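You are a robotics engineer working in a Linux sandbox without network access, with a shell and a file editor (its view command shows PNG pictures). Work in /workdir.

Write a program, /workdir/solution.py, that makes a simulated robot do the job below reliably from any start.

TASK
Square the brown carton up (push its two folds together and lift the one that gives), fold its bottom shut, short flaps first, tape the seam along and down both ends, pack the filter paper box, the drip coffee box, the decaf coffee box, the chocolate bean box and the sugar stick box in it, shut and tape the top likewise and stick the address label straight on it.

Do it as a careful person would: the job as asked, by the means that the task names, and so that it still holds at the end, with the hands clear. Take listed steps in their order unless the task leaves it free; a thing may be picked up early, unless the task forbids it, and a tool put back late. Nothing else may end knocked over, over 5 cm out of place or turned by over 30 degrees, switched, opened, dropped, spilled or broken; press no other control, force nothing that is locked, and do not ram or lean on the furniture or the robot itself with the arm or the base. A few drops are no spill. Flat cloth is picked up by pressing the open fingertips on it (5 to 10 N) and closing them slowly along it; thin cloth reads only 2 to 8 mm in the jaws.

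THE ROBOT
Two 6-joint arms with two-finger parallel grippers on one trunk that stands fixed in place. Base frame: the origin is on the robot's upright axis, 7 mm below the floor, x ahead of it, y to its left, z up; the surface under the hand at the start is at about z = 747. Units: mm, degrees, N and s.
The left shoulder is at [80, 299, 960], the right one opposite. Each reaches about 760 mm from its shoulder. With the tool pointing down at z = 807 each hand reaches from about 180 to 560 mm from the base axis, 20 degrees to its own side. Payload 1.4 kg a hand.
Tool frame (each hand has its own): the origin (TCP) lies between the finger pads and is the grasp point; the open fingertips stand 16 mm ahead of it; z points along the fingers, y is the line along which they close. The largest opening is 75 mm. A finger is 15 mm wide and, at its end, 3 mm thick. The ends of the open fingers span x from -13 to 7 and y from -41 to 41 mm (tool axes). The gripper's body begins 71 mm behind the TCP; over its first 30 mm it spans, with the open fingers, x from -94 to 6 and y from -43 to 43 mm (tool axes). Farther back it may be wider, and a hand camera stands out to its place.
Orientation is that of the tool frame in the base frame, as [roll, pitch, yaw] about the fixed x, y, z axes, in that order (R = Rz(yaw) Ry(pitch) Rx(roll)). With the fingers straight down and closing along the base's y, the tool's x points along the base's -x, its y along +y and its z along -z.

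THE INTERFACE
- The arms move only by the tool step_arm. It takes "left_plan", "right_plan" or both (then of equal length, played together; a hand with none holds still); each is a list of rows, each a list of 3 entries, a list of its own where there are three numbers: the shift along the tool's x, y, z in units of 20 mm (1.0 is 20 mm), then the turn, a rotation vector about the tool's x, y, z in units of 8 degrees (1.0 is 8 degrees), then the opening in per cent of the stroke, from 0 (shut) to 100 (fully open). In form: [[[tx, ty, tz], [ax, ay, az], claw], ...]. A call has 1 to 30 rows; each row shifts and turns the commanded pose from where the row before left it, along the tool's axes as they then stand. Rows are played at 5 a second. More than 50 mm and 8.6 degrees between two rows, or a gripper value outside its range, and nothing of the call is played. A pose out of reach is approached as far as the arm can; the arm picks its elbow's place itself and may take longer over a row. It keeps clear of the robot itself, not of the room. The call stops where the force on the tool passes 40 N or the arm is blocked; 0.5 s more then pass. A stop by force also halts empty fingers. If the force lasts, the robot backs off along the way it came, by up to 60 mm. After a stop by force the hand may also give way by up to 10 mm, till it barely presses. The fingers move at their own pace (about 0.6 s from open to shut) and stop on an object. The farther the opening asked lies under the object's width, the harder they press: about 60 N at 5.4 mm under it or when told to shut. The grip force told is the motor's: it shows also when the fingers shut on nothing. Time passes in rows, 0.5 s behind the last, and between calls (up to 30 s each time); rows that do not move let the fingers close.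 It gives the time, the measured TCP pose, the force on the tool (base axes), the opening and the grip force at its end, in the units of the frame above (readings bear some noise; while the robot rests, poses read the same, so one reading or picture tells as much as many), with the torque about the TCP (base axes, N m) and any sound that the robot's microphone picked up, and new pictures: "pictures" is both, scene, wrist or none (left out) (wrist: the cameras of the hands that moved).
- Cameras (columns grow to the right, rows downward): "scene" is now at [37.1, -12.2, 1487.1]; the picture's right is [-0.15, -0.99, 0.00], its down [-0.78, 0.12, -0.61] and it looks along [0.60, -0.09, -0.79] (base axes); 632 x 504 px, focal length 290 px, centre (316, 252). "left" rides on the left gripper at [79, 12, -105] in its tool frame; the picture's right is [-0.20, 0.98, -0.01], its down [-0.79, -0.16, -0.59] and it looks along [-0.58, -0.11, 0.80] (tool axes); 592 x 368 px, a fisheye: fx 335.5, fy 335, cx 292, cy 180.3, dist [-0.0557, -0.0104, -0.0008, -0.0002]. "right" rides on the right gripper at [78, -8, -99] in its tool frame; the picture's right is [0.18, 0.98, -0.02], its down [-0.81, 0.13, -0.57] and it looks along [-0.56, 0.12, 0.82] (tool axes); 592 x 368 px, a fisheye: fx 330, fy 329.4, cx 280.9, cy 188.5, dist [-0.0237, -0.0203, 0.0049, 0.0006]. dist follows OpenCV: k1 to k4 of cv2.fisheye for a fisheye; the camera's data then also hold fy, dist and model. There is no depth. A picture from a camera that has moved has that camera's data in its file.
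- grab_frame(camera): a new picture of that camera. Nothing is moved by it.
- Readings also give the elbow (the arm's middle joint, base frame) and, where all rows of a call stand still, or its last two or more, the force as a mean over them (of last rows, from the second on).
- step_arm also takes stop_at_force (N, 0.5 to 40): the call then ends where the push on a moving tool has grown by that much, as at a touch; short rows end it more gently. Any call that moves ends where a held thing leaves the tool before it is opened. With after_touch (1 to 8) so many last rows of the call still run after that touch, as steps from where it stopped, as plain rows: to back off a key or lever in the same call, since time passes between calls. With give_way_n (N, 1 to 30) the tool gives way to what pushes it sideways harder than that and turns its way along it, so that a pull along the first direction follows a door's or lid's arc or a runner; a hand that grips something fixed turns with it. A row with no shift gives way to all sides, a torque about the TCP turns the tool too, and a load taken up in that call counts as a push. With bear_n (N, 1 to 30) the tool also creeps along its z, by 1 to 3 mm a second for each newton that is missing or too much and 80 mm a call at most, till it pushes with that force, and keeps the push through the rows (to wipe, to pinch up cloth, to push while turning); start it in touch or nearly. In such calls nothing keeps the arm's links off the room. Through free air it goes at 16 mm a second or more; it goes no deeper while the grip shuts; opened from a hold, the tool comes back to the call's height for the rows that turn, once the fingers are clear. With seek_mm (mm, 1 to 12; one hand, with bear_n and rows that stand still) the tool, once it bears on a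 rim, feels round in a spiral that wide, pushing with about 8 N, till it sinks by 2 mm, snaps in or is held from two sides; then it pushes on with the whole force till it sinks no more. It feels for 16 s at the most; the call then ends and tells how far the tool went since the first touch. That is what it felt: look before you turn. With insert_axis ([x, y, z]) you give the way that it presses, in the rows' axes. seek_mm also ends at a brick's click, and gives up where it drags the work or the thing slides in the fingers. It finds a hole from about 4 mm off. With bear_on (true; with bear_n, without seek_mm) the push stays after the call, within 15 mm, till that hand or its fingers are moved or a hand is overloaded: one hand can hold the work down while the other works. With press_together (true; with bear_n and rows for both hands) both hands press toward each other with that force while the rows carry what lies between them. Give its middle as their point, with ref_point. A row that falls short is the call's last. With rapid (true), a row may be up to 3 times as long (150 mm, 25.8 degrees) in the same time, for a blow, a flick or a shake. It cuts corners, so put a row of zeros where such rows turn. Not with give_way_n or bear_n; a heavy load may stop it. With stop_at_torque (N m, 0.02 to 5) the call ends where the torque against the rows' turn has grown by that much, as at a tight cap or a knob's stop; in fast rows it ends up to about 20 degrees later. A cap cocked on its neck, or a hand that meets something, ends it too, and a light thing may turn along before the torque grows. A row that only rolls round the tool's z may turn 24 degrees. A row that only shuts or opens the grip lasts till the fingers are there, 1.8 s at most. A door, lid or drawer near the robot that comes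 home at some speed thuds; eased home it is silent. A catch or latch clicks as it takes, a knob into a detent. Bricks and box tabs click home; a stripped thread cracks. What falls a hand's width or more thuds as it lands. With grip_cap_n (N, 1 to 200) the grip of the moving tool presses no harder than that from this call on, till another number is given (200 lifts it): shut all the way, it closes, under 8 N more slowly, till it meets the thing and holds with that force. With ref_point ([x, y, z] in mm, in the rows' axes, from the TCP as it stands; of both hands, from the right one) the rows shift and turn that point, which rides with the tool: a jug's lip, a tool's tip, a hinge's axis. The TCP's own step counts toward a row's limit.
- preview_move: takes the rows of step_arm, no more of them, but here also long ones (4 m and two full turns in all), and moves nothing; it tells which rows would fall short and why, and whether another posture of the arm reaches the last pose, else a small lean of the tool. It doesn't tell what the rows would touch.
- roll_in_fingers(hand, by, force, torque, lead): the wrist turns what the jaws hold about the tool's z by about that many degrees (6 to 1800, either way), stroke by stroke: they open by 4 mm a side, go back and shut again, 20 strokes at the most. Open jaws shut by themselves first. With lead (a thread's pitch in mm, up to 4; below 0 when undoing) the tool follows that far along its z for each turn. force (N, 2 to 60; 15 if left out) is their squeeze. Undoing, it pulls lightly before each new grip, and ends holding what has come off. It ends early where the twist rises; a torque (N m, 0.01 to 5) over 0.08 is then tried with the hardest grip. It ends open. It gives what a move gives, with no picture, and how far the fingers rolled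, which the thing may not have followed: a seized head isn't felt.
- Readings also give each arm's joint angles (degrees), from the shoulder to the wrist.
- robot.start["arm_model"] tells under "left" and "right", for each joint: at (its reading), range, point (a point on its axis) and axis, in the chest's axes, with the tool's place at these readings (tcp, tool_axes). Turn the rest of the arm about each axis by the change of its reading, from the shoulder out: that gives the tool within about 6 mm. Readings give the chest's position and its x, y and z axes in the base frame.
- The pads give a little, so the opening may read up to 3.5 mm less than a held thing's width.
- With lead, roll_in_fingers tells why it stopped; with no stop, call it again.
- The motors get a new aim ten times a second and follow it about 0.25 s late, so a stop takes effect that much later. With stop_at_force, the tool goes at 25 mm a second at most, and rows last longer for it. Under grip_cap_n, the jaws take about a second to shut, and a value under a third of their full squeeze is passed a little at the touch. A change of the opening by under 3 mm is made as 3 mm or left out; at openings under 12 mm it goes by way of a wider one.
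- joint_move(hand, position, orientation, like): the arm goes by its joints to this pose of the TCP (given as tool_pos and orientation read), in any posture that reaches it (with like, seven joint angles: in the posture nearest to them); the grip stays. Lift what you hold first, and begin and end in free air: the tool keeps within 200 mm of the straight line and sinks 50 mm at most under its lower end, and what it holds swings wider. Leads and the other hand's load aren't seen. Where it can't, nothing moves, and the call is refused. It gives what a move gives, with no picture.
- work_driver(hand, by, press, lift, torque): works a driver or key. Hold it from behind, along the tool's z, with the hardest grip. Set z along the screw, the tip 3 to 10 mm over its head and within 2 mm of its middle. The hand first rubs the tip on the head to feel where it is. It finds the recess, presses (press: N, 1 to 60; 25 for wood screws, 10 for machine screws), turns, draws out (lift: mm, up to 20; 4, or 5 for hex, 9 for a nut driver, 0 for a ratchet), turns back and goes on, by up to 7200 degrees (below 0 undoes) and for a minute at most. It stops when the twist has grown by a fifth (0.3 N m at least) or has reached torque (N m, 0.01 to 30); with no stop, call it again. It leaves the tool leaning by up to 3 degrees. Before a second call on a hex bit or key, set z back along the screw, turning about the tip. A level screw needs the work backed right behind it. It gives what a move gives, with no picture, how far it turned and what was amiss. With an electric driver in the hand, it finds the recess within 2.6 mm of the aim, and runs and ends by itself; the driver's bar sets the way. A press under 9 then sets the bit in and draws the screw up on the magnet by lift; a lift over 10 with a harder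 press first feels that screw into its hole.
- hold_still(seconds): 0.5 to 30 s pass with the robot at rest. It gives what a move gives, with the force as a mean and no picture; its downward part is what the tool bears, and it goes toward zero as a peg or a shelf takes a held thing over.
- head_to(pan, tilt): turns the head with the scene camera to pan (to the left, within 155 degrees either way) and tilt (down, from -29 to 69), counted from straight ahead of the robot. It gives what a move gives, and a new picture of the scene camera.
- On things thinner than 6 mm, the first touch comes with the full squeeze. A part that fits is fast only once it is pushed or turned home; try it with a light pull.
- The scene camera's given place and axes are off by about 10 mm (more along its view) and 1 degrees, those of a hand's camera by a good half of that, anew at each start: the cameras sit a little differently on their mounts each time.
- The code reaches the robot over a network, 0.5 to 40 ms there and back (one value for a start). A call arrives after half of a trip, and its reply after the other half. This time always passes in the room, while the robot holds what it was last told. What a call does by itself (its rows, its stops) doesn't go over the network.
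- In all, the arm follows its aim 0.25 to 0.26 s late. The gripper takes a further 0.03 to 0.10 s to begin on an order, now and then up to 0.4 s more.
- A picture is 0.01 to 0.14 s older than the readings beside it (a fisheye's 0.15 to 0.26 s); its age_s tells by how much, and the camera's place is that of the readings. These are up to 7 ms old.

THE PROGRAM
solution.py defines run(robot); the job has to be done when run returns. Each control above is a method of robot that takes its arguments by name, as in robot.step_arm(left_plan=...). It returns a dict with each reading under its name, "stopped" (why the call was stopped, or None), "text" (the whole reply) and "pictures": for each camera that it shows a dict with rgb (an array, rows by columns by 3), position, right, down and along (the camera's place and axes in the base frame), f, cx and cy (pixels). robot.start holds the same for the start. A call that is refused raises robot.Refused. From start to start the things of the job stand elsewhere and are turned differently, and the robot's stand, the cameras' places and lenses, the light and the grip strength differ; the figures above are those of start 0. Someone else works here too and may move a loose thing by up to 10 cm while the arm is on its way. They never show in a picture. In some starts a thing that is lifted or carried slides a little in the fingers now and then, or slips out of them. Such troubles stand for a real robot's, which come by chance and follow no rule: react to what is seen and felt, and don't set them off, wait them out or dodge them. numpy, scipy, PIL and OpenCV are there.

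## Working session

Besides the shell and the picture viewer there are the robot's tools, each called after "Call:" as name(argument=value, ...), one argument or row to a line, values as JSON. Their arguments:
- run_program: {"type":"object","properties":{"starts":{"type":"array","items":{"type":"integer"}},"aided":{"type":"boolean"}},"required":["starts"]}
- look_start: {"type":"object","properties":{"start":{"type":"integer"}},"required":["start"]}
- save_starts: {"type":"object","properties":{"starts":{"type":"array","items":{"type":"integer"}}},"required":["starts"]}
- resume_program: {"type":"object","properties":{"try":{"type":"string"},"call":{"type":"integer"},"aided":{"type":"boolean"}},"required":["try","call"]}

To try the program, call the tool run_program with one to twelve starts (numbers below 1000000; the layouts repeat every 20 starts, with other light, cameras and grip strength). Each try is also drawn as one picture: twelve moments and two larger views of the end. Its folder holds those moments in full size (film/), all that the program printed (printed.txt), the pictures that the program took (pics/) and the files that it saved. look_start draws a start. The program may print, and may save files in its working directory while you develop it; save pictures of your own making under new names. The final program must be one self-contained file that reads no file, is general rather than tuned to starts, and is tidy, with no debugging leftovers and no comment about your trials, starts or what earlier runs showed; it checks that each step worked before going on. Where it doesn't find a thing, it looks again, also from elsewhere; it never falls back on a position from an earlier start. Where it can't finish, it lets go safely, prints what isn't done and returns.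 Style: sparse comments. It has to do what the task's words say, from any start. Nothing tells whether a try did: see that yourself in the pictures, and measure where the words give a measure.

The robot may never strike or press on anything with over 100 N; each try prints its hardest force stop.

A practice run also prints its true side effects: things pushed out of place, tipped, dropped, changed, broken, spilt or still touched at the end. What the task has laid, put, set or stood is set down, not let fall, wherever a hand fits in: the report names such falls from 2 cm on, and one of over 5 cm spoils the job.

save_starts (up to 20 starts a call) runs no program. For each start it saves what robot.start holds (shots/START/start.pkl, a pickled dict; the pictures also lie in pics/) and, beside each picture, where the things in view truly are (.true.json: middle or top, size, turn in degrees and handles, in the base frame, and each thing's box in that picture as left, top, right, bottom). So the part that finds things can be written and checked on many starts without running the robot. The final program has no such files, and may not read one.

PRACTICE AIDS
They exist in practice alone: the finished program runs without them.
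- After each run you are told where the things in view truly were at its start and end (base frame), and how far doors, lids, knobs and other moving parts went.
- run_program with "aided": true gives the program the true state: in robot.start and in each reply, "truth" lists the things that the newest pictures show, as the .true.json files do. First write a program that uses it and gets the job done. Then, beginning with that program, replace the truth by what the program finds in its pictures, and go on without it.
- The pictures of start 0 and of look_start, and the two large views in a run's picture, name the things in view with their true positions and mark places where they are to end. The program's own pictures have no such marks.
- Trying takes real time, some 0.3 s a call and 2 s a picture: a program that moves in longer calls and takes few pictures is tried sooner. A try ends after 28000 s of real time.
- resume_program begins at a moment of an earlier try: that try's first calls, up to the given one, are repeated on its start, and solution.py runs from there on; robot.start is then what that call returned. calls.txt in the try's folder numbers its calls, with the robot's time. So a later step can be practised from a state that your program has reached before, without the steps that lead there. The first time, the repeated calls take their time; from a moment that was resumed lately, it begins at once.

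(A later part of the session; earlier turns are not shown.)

```bash
cd /workdir; cat mk.sh; cat dryall.sh
```

```text
#!/bin/bash
cd /workdir; cat $(for f in $(cat src/ORDER); do echo src/$f.py; done) exp/common.py exp/$1.py > solution.py; python3 -m py_compile solution.py; python3 dry.py $2 | tail -3; date +%H:%M
#!/bin/bash
cd /workdir; cat $(for f in $(cat src/ORDER); do echo src/$f.py; done) exp/common.py exp/full.py > /tmp/full.py
echo ${@:-$(seq 0 19)} | tr ' ' '\n' | OMP_NUM_THREADS=1 OPENBLAS_NUM_THREADS=1 SOL=/tmp/full.py xargs -P2 -I{} sh -c 'python3 dry.py $((1000+{})) > /tmp/dryout{}.txt 2>&1'
```

```bash
cd /workdir && cat src/kin.py src/rig.py src/plan.py src/things.py
```

```text
import copy
import itertools
import math
import time

import cv2
import numpy as np
from scipy.linalg import block_diag
from scipy.optimize import least_squares, minimize
from scipy.spatial import ConvexHull
from scipy.spatial.distance import cdist
from scipy.spatial.transform import Rotation

HANDS = ("left", "right")
UP = np.array([0.0, 0.0, 1.0])


def vec(*a):
    return np.array(a, float)


def unit(v):
    v = np.asarray(v, float)
    return v / np.linalg.norm(v)


def rot(axis, deg):
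    return Rotation.from_rotvec(unit(axis) * math.radians(deg)).as_matrix()


def rotv(v):
    return Rotation.from_rotvec(np.radians(v)).as_matrix()


def logr(R):
    return np.degrees(Rotation.from_matrix(R).as_rotvec())


def pose(p, R=None):
    T = np.eye(4)
    T[:3, 3] = p
    if R is not None:
        T[:3, :3] = R
    return T


def inv(T):
    return pose(-T[:3, :3].T @ T[:3, 3], T[:3, :3].T)


def apply(T, p):
    return np.asarray(p, float) @ T[:3, :3].T + T[:3, 3]


def axes(z, x=None, y=None):
    z = unit(z)
    if x is not None:
        y = unit(np.cross(z, x))
    else:
        y = unit(y - z * np.dot(y, z))
    return np.column_stack([np.cross(y, z), y, z])


def blend(A, B, s):
    return pose(A[:3, 3] + s * (B[:3, 3] - A[:3, 3]), A[:3, :3] @ rotv(s * logr(A[:3, :3].T @ B[:3, :3])))


def wrap(a, period=360.0):
    return (a + period / 2) % period - period / 2


UPPER, FORE, FORE_BEND, WRIST, REACH, OFFSET = 264.0, 252.2, 13.76, 74.0, 166.3, 44.0
LIMITS = np.array([[-148, 173], [-88, 118], [2, 175], [-88, 88], [2, 178], [-118, 118]], float)
# Filled in by the calibration: how each arm's foot and joints lie off their readings.
FOOTING = {hand: np.eye(4) for hand in HANDS}
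ZERO = {hand: np.zeros(6) for hand in HANDS}


def side(hand):
    return 1.0 if hand == "left" else -1.0


def other(hand):
    return "right" if hand == "left" else "left"


def rx(deg):
    c, s = math.cos(math.radians(deg)), math.sin(math.radians(deg))
    return np.array([[1, 0, 0], [0, c, -s], [0, s, c]])


def ry(deg):
    c, s = math.cos(math.radians(deg)), math.sin(math.radians(deg))
    return np.array([[c, 0, s], [0, 1, 0], [-s, 0, c]])


def rz(deg):
    c, s = math.cos(math.radians(deg)), math.sin(math.radians(deg))
    return np.array([[c, -s, 0], [s, c, 0], [0, 0, 1]])


def foot(hand):
    return vec(60, 300 * side(hand), 960)


def chain(hand, q):
    """Shoulder, elbow, wrist, knuckle and tool pose at these joint angles."""
    s = side(hand)
    R = FOOTING[hand][:3, :3] @ rz(-s * q[0])
    shoulder = apply(FOOTING[hand], foot(hand)) + 20 * R[:, 0]
    elbow = shoulder + UPPER * (R @ ry(q[1]))[:, 2]
    wrist = elbow + FORE * (R @ ry(q[1] + q[2] - FORE_BEND))[:, 2]
    R = R @ ry(q[1] + q[2] + q[3])
    knuckle = wrist + WRIST * R[:, 2]
    R = R @ rx(-s * (q[4] - 90)) @ rz(-s * q[5])
    return shoulder, elbow, wrist, knuckle, pose(knuckle + R @ vec(OFFSET, 0, REACH), R)


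def solve_arm(hand, T):
    s, F = side(hand), FOOTING[hand]
    R = F[:3, :3].T @ T[:3, :3]
    k = (T[:3, 3] - F[:3, 3]) @ F[:3, :3] - R @ vec(OFFSET, 0, REACH) - foot(hand)
    turn = math.atan2(k[1], k[0])
    c, n = math.cos(turn), math.sin(turn)
    L = np.array([[c, n, 0], [-n, c, 0], [0, 0, 1]]) @ R
    swing = -math.asin(max(-1.0, min(1.0, L[1, 2])))
    pitch = math.atan2(L[0, 2], L[2, 2]) % (2 * math.pi)
    roll = math.atan2(L[1, 0], L[1, 1])
    r = math.hypot(k[0], k[1]) - 20 - WRIST * math.sin(pitch)
    h = k[2] - WRIST * math.cos(pitch)
    d = math.hypot(r, h)
    cos_bend = (d * d - UPPER ** 2 - FORE ** 2) / (2 * UPPER * FORE)
    bend = math.acos(max(-1.0, min(1.0, cos_bend)))
    lean = math.atan2(r, h) - math.atan2(FORE * math.sin(bend), UPPER + FORE * math.cos(bend))
    q = np.degrees([-s * turn, lean, bend, pitch - lean - bend, -s * swing, -s * roll])
    q += (0, 0, FORE_BEND, -FORE_BEND, 90, 0)
    read = q - ZERO[hand]
    return q, min((read - LIMITS[:, 0]).min(), (LIMITS[:, 1] - read).min(), (UPPER + FORE - 4 - d) / 2)


def jacobian(hand, q):
    s = side(hand)
    shoulder, elbow, wrist, knuckle, T = chain(hand, q)
    R = rz(-s * q[0]) @ ry(q[1] + q[2] + q[3])
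    spin = np.array([-s * UP, R[:, 1], R[:, 1], R[:, 1], -s * R[:, 0], -s * T[:3, 2]])
    points = np.array([shoulder, shoulder, elbow, wrist, knuckle, knuckle])
    return np.vstack([np.cross(spin, T[:3, 3] - points).T / 1000, spin.T])


class Trouble(Exception):
    pass


def reading(reply, hand):
    R = Rotation.from_euler("xyz", reply[hand + "_orientation"], degrees=True).as_matrix()
    return FOOTING[hand] @ pose(reply[hand + "_tool_pos"], R)


def gap(A, B):
    return np.linalg.norm(B[:3, 3] - A[:3, 3]), np.linalg.norm(logr(A[:3, :3].T @ B[:3, :3]))


def nudge(a):
    return pose(a[:3], rotv(a[3:6]))


DOWN = axes((0, 0, -1), x=(-1, 0, 0))
STIFFNESS = np.radians([80.0, 80.0, 80.0, 10.0, 10.0, 10.0])
FRICTION = vec(0.33, 0.85, 0.6, 0.55, 0.55, 0.6)
SAG = vec(0, 0.1, 0.02, 0.35, 0.4, 0.3)
BACKLASH = vec(0.17, 0.04, 0, 0.04, 0.07, 0.05)
STROKE = 75.0


def droop(hand, q):
    weight = vec(0, 0, -10)
    lever = chain(hand, q)[-1][:3, :3] @ vec(-0.035, 0, -0.1)
    return SAG * (jacobian(hand, q).T @ np.r_[weight, np.cross(lever, weight)])


class Arm:
    """One arm: its calibration, and what it was last told."""

    def __init__(self, hand, reply):
        self.hand = hand
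        self.mount = inv(reading(reply, hand)) @ View(reply["pictures"][hand]).T
        self.sent = reading(reply, hand)
        self.q = solve_arm(hand, self.sent)[0]
        self.heading = np.zeros(6)
        self.trim = np.zeros(6)
        self.push = np.zeros(6)
        self.load = (0.0, np.zeros(3))
        self.width = min(STROKE, reply[hand + "_opening"])

    def true_pose(self, q):
        return chain(self.hand, q + ZERO[self.hand] + droop(self.hand, q) - BACKLASH * self.heading)[-1]

    @property
    def aim(self):
        return chain(self.hand, self.q + ZERO[self.hand] + droop(self.hand, self.q))[-1]

    def motor_angles(self, T):
        q, margin = solve_arm(self.hand, T)
        if margin < -0.5:
            raise Trouble("the %s hand cannot reach %s" % (self.hand, T[:3, 3].round()))
        return q - ZERO[self.hand] - droop(self.hand, q)

    def strain(self, q, T, push):
        lift = self.load[0] * UP
        return jacobian(self.hand, q).T @ (push + np.r_[lift, np.cross(T[:3, :3] @ self.load[1] / 1000, lift)]) / STIFFNESS

    def strained(self, goal):
        q = solve_arm(self.hand, goal.T)[0]
        return q + self.strain(q, goal.T, goal.push) - ZERO[self.hand]

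    def rows(self, T, width, push):
        """Rows toward true pose T, led so as to beat the joints' friction and to push as asked."""
        q = self.motor_angles(T)
        self.heading = np.clip(self.heading + 5 * (q - self.q), -1, 1)
        self.trim *= np.exp(-np.abs(q - self.q) / 3)
        self.q, self.width, self.push = q, width, push
        lead = (FRICTION + BACKLASH) * self.heading + self.trim + self.strain(q, T, push)
        q = np.clip(q + lead, LIMITS[:, 0] + 0.3, LIMITS[:, 1] - 0.3)
        q[2] = max(q[2], FORE_BEND + 8)
        return chain(self.hand, q)[-1]


class Rig:
    def __init__(self, robot):
        self.robot = robot
        self.last = robot.start
        self.arms = {h: Arm(h, robot.start) for h in HANDS}
        self.head, self.gaze = np.eye(4), None
        self.white = {}
        self.heard = []

    def call(self, name, **kw):
        reply = getattr(self.robot, name)(**kw)
        for line in reply["text"].splitlines():
            if line.startswith("heard: "):
                self.heard += line[7:].split(", ")
        if "left_tool_pos" in reply:
            self.last = reply
        return reply

    def joints(self, hand):
        return solve_arm(hand, reading(self.last, hand))[0]

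    def at(self, hand):
        return self.arms[hand].true_pose(self.joints(hand))

    def aim(self, hand):
        return self.arms[hand].aim

    def opening(self, hand):
        return self.last[hand + "_opening"]

    def play(self, paths, **kw):
        """paths: for each hand a list of (true pose, opening in mm, wrench), all of one length."""
        goals = {h: [(self.arms[h].rows(*step), step[1]) for step in path] for h, path in paths.items()}
        marks = {h: [(self.arms[h].sent, None)] for h in paths}
        for i in range(len(next(iter(paths.values())))):
            spans = [gap(marks[h][-1][0], goals[h][i][0]) for h in paths]
            n = max(1, math.ceil(max(max(d / 49, a / 8.4) for d, a in spans)))
            for h in paths:
                A, (B, width) = marks[h][-1][0], goals[h][i]
                marks[h] += [(blend(A, B, (k + 1) / n), width) for k in range(n)]
        total = len(next(iter(marks.values()))) - 1
        size = math.ceil(total / math.ceil(total / 30))
        for first in range(0, total, size):
            plans = {}
            for h in paths:
                part = marks[h][first:first + size + 1]
                steps = [(inv(A) @ B, width) for (A, _), (B, width) in zip(part, part[1:])]
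                plans[h + "_plan"] = [[(D[:3, 3] / 20).tolist(), (logr(D[:3, :3]) / 8).tolist(),
                                       float(np.clip(100 * width / STROKE, 0, 100))] for D, width in steps]
                self.arms[h].sent = part[-1][0]
            try:
                reply = self.call("step_arm", **plans, **kw)
            except self.robot.Refused as refusal:
                reply = {"stopped": str(refusal)}
            if reply["stopped"] or "out of reach" in reply["text"]:
                for h in paths:
                    self.resync(h)
                raise Trouble(reply["stopped"] or "an arm fell short of its goal")

    def resync(self, hand):
        arm = self.arms[hand]
        arm.sent, arm.q = reading(self.last, hand), self.joints(hand)
        arm.trim, arm.push = np.zeros(6), np.zeros(6)
        try:
            self.call("joint_move", hand=hand, position=list(self.last[hand + "_tool_pos"]),
                      orientation=list(self.last[hand + "_orientation"]), like=list(self.last[hand + "_joint angles"]))
        except self.robot.Refused as refusal:
            print("The %s arm keeps its last aim: %s" % (hand, refusal))

    def leg(self, hand, A, B, speed, joints):
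        d, a = gap(A, B)
        n = max(1, math.ceil(max(5 * d / speed, a / min(7.5, max(2.5, speed / 12)))))
        if not joints:
            return n, lambda s: blend(A, B, s)
        qa, qb = solve_arm(hand, A)[0], solve_arm(hand, B)[0]
        return math.ceil(1.1 * n), lambda s: chain(hand, qa + s * (qb - qa))[-1]

    def move(self, goals, speed=150, joints=False, dwell=0, **kw):
        """goals: for each hand a list of Goal; the hands pass their goals together."""
        goals = {h: [g if isinstance(g, Goal) else Goal(g) for g in (G if isinstance(G, list) else [G])]
                 for h, G in goals.items()}
        now = {h: (self.aim(h), self.arms[h].width, self.arms[h].push) for h in goals}
        paths = {h: [] for h in goals}
        for i in range(max(map(len, goals.values()))):
            stage = {h: G[min(i, len(G) - 1)] for h, G in goals.items()}
            pace = min([g.speed for g in stage.values() if g.speed] or [speed])
            for h, g in stage.items():
                self.arms[h].motor_angles(g.T)
            legs = {h: self.leg(h, now[h][0], g.T, pace, joints) for h, g in stage.items()}
            n = max([k for k, _ in legs.values()]
                    + [math.ceil(np.linalg.norm((g.push - now[h][2])[:3]) / 4) for h, g in stage.items()])
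            for h, g in stage.items():
                _, width, push = now[h]
                width = width if g.width is None else g.width
                paths[h] += [(legs[h][1](s), width, push + s * (g.push - push)) for s in np.arange(1, n + 1) / n]
                now[h] = (g.T, width, g.push)
        for h, path in paths.items():
            path += path[-1:] * dwell
            for T, _, _ in path:
                if solve_arm(h, T)[1] < -0.5:
                    raise Trouble("the %s hand cannot pass %s" % (h, T[:3, 3].round()))
        return self.play(paths, **kw)

    def go(self, hand, T, width=None, push=None, **kw):
        return self.move({hand: Goal(T, width, push)}, **kw)

    def grip(self, hand, width, **kw):
        arm = self.arms[hand]
        return self.play({hand: [(arm.aim, width, arm.push)] * (8 if kw else 4)}, **kw)

    def settle(self, *hands, within=1.2, tries=3):
        for _ in range(tries):
            off = [h for h in hands if gap(self.at(h), self.aim(h))[0] > within]
            if not off:
                break
            for h in off:
                arm = self.arms[h]
                error = arm.q + BACKLASH * arm.heading - self.joints(h)
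                far = np.abs(error) > 0.1
                flip = far & (np.sign(error) * arm.heading < 0.9)
                arm.trim = np.clip(np.where(flip, 0, arm.trim + 0.8 * error * far), -2, 2)
                arm.heading = np.where(far, np.sign(error), arm.heading)
            self.play({h: [(self.aim(h), self.arms[h].width, self.arms[h].push)] for h in off})

    def look(self, camera="scene", gaze=(0, 56)):
        if camera == "scene" and gaze != self.gaze:
            self.call("head_to", pan=gaze[0], tilt=gaze[1])
            self.gaze = gaze
        view = View(self.call("grab_frame", camera=camera)["pictures"][camera])
        view.camera, view.white = camera, self.white.get(camera)
        if camera == "scene":
            view.given = view.T
            view.T = view.T @ self.head
        else:
            view.q, view.heading = self.joints(camera), self.arms[camera].heading.copy()
            view.T = self.at(camera) @ self.arms[camera].mount
        view.hands = {h: (solve_arm(h, self.at(h))[0], self.opening(h)) for h in HANDS}
        return view


class Goal:
    """A true tool pose, an opening, and a force (base axes) to exert at a point (tool axes)."""

    def __init__(self, T, width=None, push=None, speed=None, at=(0, 0, 14)):
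        self.T, self.width, self.speed = T, width, speed
        self.push = np.zeros(6) if push is None else np.r_[push, np.cross(T[:3, :3] @ at / 1000, push)]


NOTHING = np.zeros((0, 4))


class Block:
    def __init__(self, T, size):
        self.T, self.size = T, np.asarray(size, float)

    def corners(self):
        return apply(self.T, (np.indices((2, 2, 2)).reshape(3, 8).T - 0.5) * self.size)

    def balls(self, step=35):
        grid = np.meshgrid(*[np.linspace(-s / 2, s / 2, 2 + int(s / step)) for s in self.size])
        return np.c_[apply(self.T, np.reshape(grid, (3, -1)).T), np.zeros(grid[0].size)]


class Solids:
    """Blocks and balls to keep clear of."""

    def __init__(self, blocks, balls=NOTHING):
        self.blocks, self.balls = list(blocks), balls
        self.axes = np.hstack([np.zeros((3, 0))] + [b.T[:3, :3] for b in blocks])
        self.middle = np.ravel([b.T[:3, 3] @ b.T[:3, :3] for b in blocks])
        self.half = np.ravel([b.size / 2 for b in blocks])

    def gaps(self, balls):
        near = np.full(len(balls), 1e3)
        if self.blocks:
            d = (np.abs(balls[:, :3] @ self.axes - self.middle) - self.half).reshape(len(balls), -1, 3)
            near = (np.sqrt((np.maximum(d, 0) ** 2).sum(2)) + np.minimum(d.max(2), 0)).min(1)
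        if len(self.balls):
            near = np.minimum(near, (cdist(balls[:, :3], self.balls[:, :3]) - self.balls[:, 3]).min(1))
        return near - balls[:, 3]

    def room(self, balls):
        return self.gaps(balls).min()


FINGER = np.array([[5, -14, 2], [-2, -14, 2], [5, -5, 2.5], [-9, -5, 2.5], [4, 5, 3], [-19, 5, 3], [3, 20, 4],
                   [-14, 20, 4], [-32, 20, 4], [0, 38, 7], [-25, 38, 7], [-50, 40, 7], [-6, 58, 13], [-30, 58, 13],
                   [-58, 58, 13], [-85, 61, 12]], float)
PALM = np.array([[x, y, -79, 11] for x in (-4, -44, -84) for y in (-33, 0, 33)]
                + [[-44, 0, -z, 31] for z in (105, 135, 166)]
                + [[-83, 0, -100, 14], [15, 0, -122, 9], [50, 0, -122, 9], [87, 0, -114, 24]], float)
PLATE = Block(pose((-60, 0, 880)), (420, 820, 24))
TRUNK = [Block(PLATE.T, PLATE.size + (38, 28, 36)), Block(pose((-20, 0, 1200)), (80, 80, 700))]


def moved(T, balls):
    return np.column_stack([apply(T, balls[:, :3]), balls[:, 3]])


def hand_balls(width):
    """Balls that fill a hand, from the fingertips back."""
    x, h, r = np.repeat(FINGER, 2, axis=0).T
    return np.vstack([np.c_[x, np.resize([1, -1], len(x)) * (width / 2 + r), -h, r], PALM])


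def arm_balls(hand, q, tool_balls, whole=False):
    shoulder, elbow, wrist, knuckle, T = chain(hand, q)
    plane = rz(-side(hand) * q[0])
    motor = knuckle + 0.15 * (wrist - knuckle) - np.outer((52, 76), plane @ ry(q[1] + q[2] + q[3])[:, 0])
    fore = wrist + np.outer((0, 0.2, 0.4, 0.6, 0.8), elbow - 60 * plane @ ry(q[1] + q[2])[:, 0] - wrist)
    upper = elbow + np.outer((0, 0.25, 0.5, 0.72, 0.94, 1.15), shoulder - elbow)
    links = np.column_stack([np.vstack([motor, fore, upper]), (34, 34, 38, 35, 35, 44, 48, 50, 44, 44, 46, 46, 46)])
    return np.vstack([moved(T, tool_balls), links if whole else links[:-3]])


def ease(hand, T, tool_balls, solids):
    """How far (mm) a pose is from the joints' limits, from the solids and from the arm's own root."""
    q, margin = solve_arm(hand, T)
    if margin < 0:
        return margin - 100
    balls = arm_balls(hand, q, tool_balls, whole=True)
    return min(3 * margin, solids.room(balls[:-3]), Solids([], balls[-6:]).room(balls[:len(tool_balls)]))


def search(score, low, high, enough=np.inf, samples=300, seeds=()):
    """The best score within the bounds, and where: random samples, then hill climbing from the best."""
    dice = np.random.default_rng(0)
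    low, high = np.array(low, float), np.array(high, float)
    starts = [np.array(s, float) for s in seeds] + list(dice.uniform(low, high, (samples, len(low))))
    found = []
    for best, v in sorted(((score(v), v) for v in starts), key=lambda o: -o[0])[:4]:
        for step in 0.15 * np.geomspace(1, 0.05, 40 * len(low)):
            if best >= enough:
                return best, v
            u = np.clip(v + dice.normal(0, step * (high - low)) * (dice.random(len(low)) < 0.6), low, high)
            value = score(u)
            if value > best:
                best, v = value, u
        found.append((best, v))
    return max(found, key=lambda o: o[0])


def best_of(options, score, enough):
    """The first option that scores enough, else the best one."""
    tried = []
    for option in options:
        tried.append((score(option), option))
        if tried[-1][0] >= enough:
            break
    return max(tried, key=lambda o: o[0])[1]


def route(hand, a, b, tool_balls, solids, margin=25):
    """Joint-space way from a to b that keeps clear; near its ends it may be as tight as they are."""
    ends = [(chain(hand, q)[-1], solids.room(arm_balls(hand, q, tool_balls)) - 2) for q in (a, b)]
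    weights = vec(1.3, 1.3, 1, 0.8, 0.7, 0.6)

    def free(p, q):
        n = 2 + int(np.abs((q - p) * weights).max() / 2.5)
        for s in sorted(np.linspace(0, 1, n), key=lambda s: abs(s - 0.5)):
            T = chain(hand, p + s * (q - p))[-1]
            need = min([margin] + [c + 0.15 * np.dot(gap(T, E), (1, 2)) for E, c in ends])
            balls = arm_balls(hand, p + s * (q - p), tool_balls, whole=True)
            if solids.room(balls[:-3]) < need or Solids([], balls[-6:]).room(balls[:len(tool_balls)]) < 0:
                return False
        return True

    if free(a, b):
        return [b]
    dice = np.random.default_rng(0)
    low, high = np.maximum(LIMITS[:, 0], (-70, -45, 30, -80, 0, -118)) + 4, LIMITS[:, 1] - 4
    trees = [[[a]], [[b]]]
    for attempt in range(900):
        near, far = trees[attempt % 2], trees[1 - attempt % 2]
        stem = near[dice.integers(len(near)) if attempt > 20 else 0]
        q = stem[-1] + dice.choice((0.3, 1, 1)) * (dice.uniform(0, 0.5) * (far[0][0] - stem[-1])
                                                   + dice.normal((0, -6, -4, 0, 0, 0), 12))
        if dice.random() < 0.35:
            q = solve_arm(hand, raised(chain(hand, stem[-1])[-1] @ nudge(dice.normal(0, 6, 6)), dice.uniform(10, 150)))[0]
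        q = np.clip(q, low, high)
        if not free(stem[-1], q):
            continue
        near.append(stem + [q])
        for twig in sorted(far, key=lambda t: np.linalg.norm((t[-1] - q) * weights))[:2]:
            if free(q, twig[-1]):
                way = (near[-1] + twig[::-1])[::-1 if attempt % 2 else 1]
                short, i = [], 0
                while i < len(way) - 1:
                    i = next(j for j in range(len(way) - 1, i, -1) if j == i + 1 or free(way[i], way[j]))
                    short.append(way[i])
                return short
    if margin > 5:
        return route(hand, a, b, tool_balls, solids, margin / 2.3)
    raise Trouble("the %s arm finds no free way" % hand)


def tip(p, R):
    """The tool pose that has the fingertips at p."""
    return pose(p, R) @ pose((0, 0, -16))


def raised(T, z):
    return pose((0, 0, z)) @ T


def slant(bearing, tilt, spin):
    """Tool axes: fingers down, the camera turned by spin from the robot's side, then tipped toward a bearing."""
    return rz(bearing) @ ry(-tilt) @ rz(spin - bearing) @ DOWN


def heading(T):
    return math.degrees(math.atan2(T[1, 0], T[0, 0]))


class Cell(Rig):
    """The robot among the things that it knows of."""

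    def __init__(self, robot):
        super().__init__(robot)
        self.table, self.edges = None, None
        self.blocks = {"trunk": TRUNK}
        self.held = {h: NOTHING for h in HANDS}
        self.holding = {h: None for h in HANDS}
        self.flat = self.carton = self.card_light = self.gun_home = self.gun_grip = self.label = self.taken_at = self.doubted = None
        self.packed, self.label_style, self.label_laid = [], None, False

    def solids(self, *skip, beside=None):
        blocks = [b for name, group in self.blocks.items() if name not in skip for b in group]
        if beside is None:
            return Solids(blocks)
        h = other(beside)
        balls = arm_balls(h, solve_arm(h, self.at(h))[0], self.tool_balls(h), whole=True)
        told = moved(FOOTING[beside], self.told_balls(h, Goal(self.aim(h), push=self.arms[h].push[:3])))
        return Solids(blocks, np.vstack([balls + (0, 0, 0, 8), told + (0, 0, 0, 15)]))

    def told_balls(self, hand, goal):
        """Where the robot's own guard against collisions takes the arm to be."""
        return moved(inv(FOOTING[hand]), arm_balls(hand, self.arms[hand].strained(goal), PALM, whole=True))

    def apart(self, stage, balls=PALM):
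        """The room between the two arms at these goals."""
        left, right = (arm_balls(h, solve_arm(h, stage[h].T)[0], balls, whole=True) for h in HANDS)
        told = [self.told_balls(h, stage[h]) for h in HANDS]
        return min(1.5 * Solids([], left).room(right), Solids([], told[0]).room(told[1]) - 25)

    def inland(self, points):
        """How far these points lie inside the table's edges."""
        return -(points[..., :2] @ self.edges[:, :2].T + self.edges[:, 2]).max(-1)

    def tool_balls(self, hand, width=0):
        return np.vstack([hand_balls(max(self.opening(hand), width)), self.held[hand]])

    def hold(self, hand, name=None, balls=NOTHING, weight=0.0, middle=(0, 0, 0)):
        self.holding[hand], self.held[hand], self.arms[hand].load = name, balls, (weight, np.array(middle, float))

    def travel(self, hand, T, width=None, speed=200, **kw):
        self.arms[hand].motor_angles(T)
        way = route(hand, solve_arm(hand, self.aim(hand))[0], solve_arm(hand, T)[0], self.tool_balls(hand, width or 0),
                    self.solids(beside=hand))
        return self.move({hand: [Goal(chain(hand, q)[-1], width) for q in way]}, joints=True, speed=speed, **kw)

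    def rest(self, *hands):
        for h in hands or HANDS:
            T = chain(h, vec(*PARK))[-1]
            if not self.holding[h] and gap(T, self.aim(h))[0] > 15:
                self.travel(h, T)


LONG, WIDE, HIGH, FLAP, BOARD = 227.0, 157.0, 101.0, 76.0, 3.5


class Carton:
    """The squared carton. place: on the table under its middle, y along it; turns: quarter rolls about y;
    flaps: how far the short and long ones are folded, at the bottom and at the top."""

    def __init__(self, place, turns=0, flaps=None, shear=0.0):
        self.place, self.turns, self.shear = place, turns, shear
        self.flaps = np.array([[90 * (turns > 1)] * 2, [0, 0]] if flaps is None else flaps, float)

    def at(self, place, turns=0):
        return Carton(place, self.turns + turns, self.flaps, self.shear)

    @property
    def ends(self):
        """How far it reaches along its own axis, at the bottom and at the top."""
        return vec(-1, 1) * (HIGH / 2 + np.maximum(FLAP * np.cos(np.radians(self.flaps.min(1))), BOARD))

    @property
    def body(self):
        height = (WIDE / 2, HIGH / 2 + FLAP, WIDE / 2, HIGH / 2 + 2)[self.turns]
        return self.place @ pose((0, 0, height), ry(90 * self.turns + 90))

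    @property
    def rim(self):
        return pose(self.body[:3, 3] + (0, 0, HIGH / 2 + 1), self.place[:3, :3])

    @property
    def block(self):
        low, high = self.ends
        return Block(self.body @ pose((0, 0, (low + high) / 2)), (WIDE + 2, LONG + 6, high - low))

    def hinge(self, bearing):
        """The frame of the flap's hinge that lies this way from the middle: x outward, z up."""
        reach, drop = ((WIDE - BOARD) / 2, 0) if bearing % 180 == 0 else ((LONG - BOARD) / 2, 4)
        return self.rim @ pose(rz(bearing) @ vec(reach, 0, -drop), rz(bearing))

    def shaft(self):
        """All that lies outside the open carton's walls and upright flaps."""
        return [Block(self.hinge(a) @ pose((150 - BOARD / 2, 0, FLAP - 100)), (300, 800, 200)) for a in (0, 90, 180, 270)]

    def parts(self):
        corners = Block(np.eye(4), (WIDE, LONG, HIGH)).corners()
        parts = [corners]
        for end, angles in zip((-1, 1), np.radians(self.flaps)):
            for axis, angle in zip((1, 0), angles):
                for s in (-1, 1):
                    edge = corners[(corners[:, 2] * end > 0) & (corners[:, axis] * s > 0)]
                    parts.append(np.vstack([edge, edge + FLAP * (end * math.cos(angle) * UP - s * math.sin(angle) * np.eye(3)[axis])]))
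        skewed = self.body.copy()
        skewed[:3, 0] = skewed[:3, :3] @ rz(self.shear)[:, 0]
        return [apply(skewed, p) for p in parts]

    def lid(self):
        """The faces that look upward."""
        parts, end = self.parts(), self.turns // 2
        if self.turns % 2:
            return parts[3 + 4 * end:5 + 4 * end] * int(self.flaps[end, 1] > 40)
        corners = np.vstack(parts)
        return [corners[corners[:, 2] > corners[:, 2].max() - 5]]


ROLLER, ROLLER_RADIUS = vec(140, -47, 0), 12.0
GUN_WEIGHT, GUN_MIDDLE = 4.6, vec(18, -3, -5)
GUN_BALLS = np.array([[x, -18, 0, 18] for x in range(-140, -20, 25)]
                     + [[31 + 35 * math.cos(a), 12 + 35 * math.sin(a), 0, 32] for a in np.arange(0, 6.28, 0.8)]
                     + [[110, -30, 0, 28], [140, -47, 15, 14], [140, -47, -15, 14]], float)


def gun_blocks(G):
    parts = ((-90, -18, -5), (135, 24, 40)), ((31, 8, 0), (112, 112, 58)), ((115, -35, 0), (80, 50, 58))
    return [Block(G @ pose(middle), size) for middle, size in parts]


BOXES = {"filter paper box": vec(100, 55, 28), "drip coffee box": vec(95, 52, 40), "decaf coffee box": vec(95, 52, 40),
         "chocolate bean box": vec(75, 48, 34), "sugar stick box": vec(85, 40, 30)}
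LABEL, FEEDER = vec(100, 76, 0), vec(118, 120, 75)
RING = np.array([[math.cos(a), math.sin(a), 0] for a in np.linspace(0, 2 * math.pi, 24, endpoint=False)])


def gun_parts(G, view):
    """The red handle, the red face of the hub that shows in this view, and the roll."""
    face = math.copysign(27, apply(inv(G), view.T[:3, 3])[2])
    roll = np.vstack([55 * RING + (32, 11, z) for z in (-25, 25)])
    return [Block(G @ pose((-88, -18, 0)), (129, 18.5, 27)).corners(), apply(G, 35.5 * RING + (32, 11, face)), apply(G, roll)]


def flat_block(flat):
    return Block(flat @ pose((0, -75, 5)), (253, 372, 10))


def sheet_block(foot):
    return Block(foot @ pose((0, 0, 0), ry(28)) @ pose((2, 0, 148)), (4, 420, 297))


def feeder_blocks(label):
    return [Block(label @ pose((33, 0, -FEEDER[2] / 2)), FEEDER), Block(label, LABEL + (0, 0, 4))]
```

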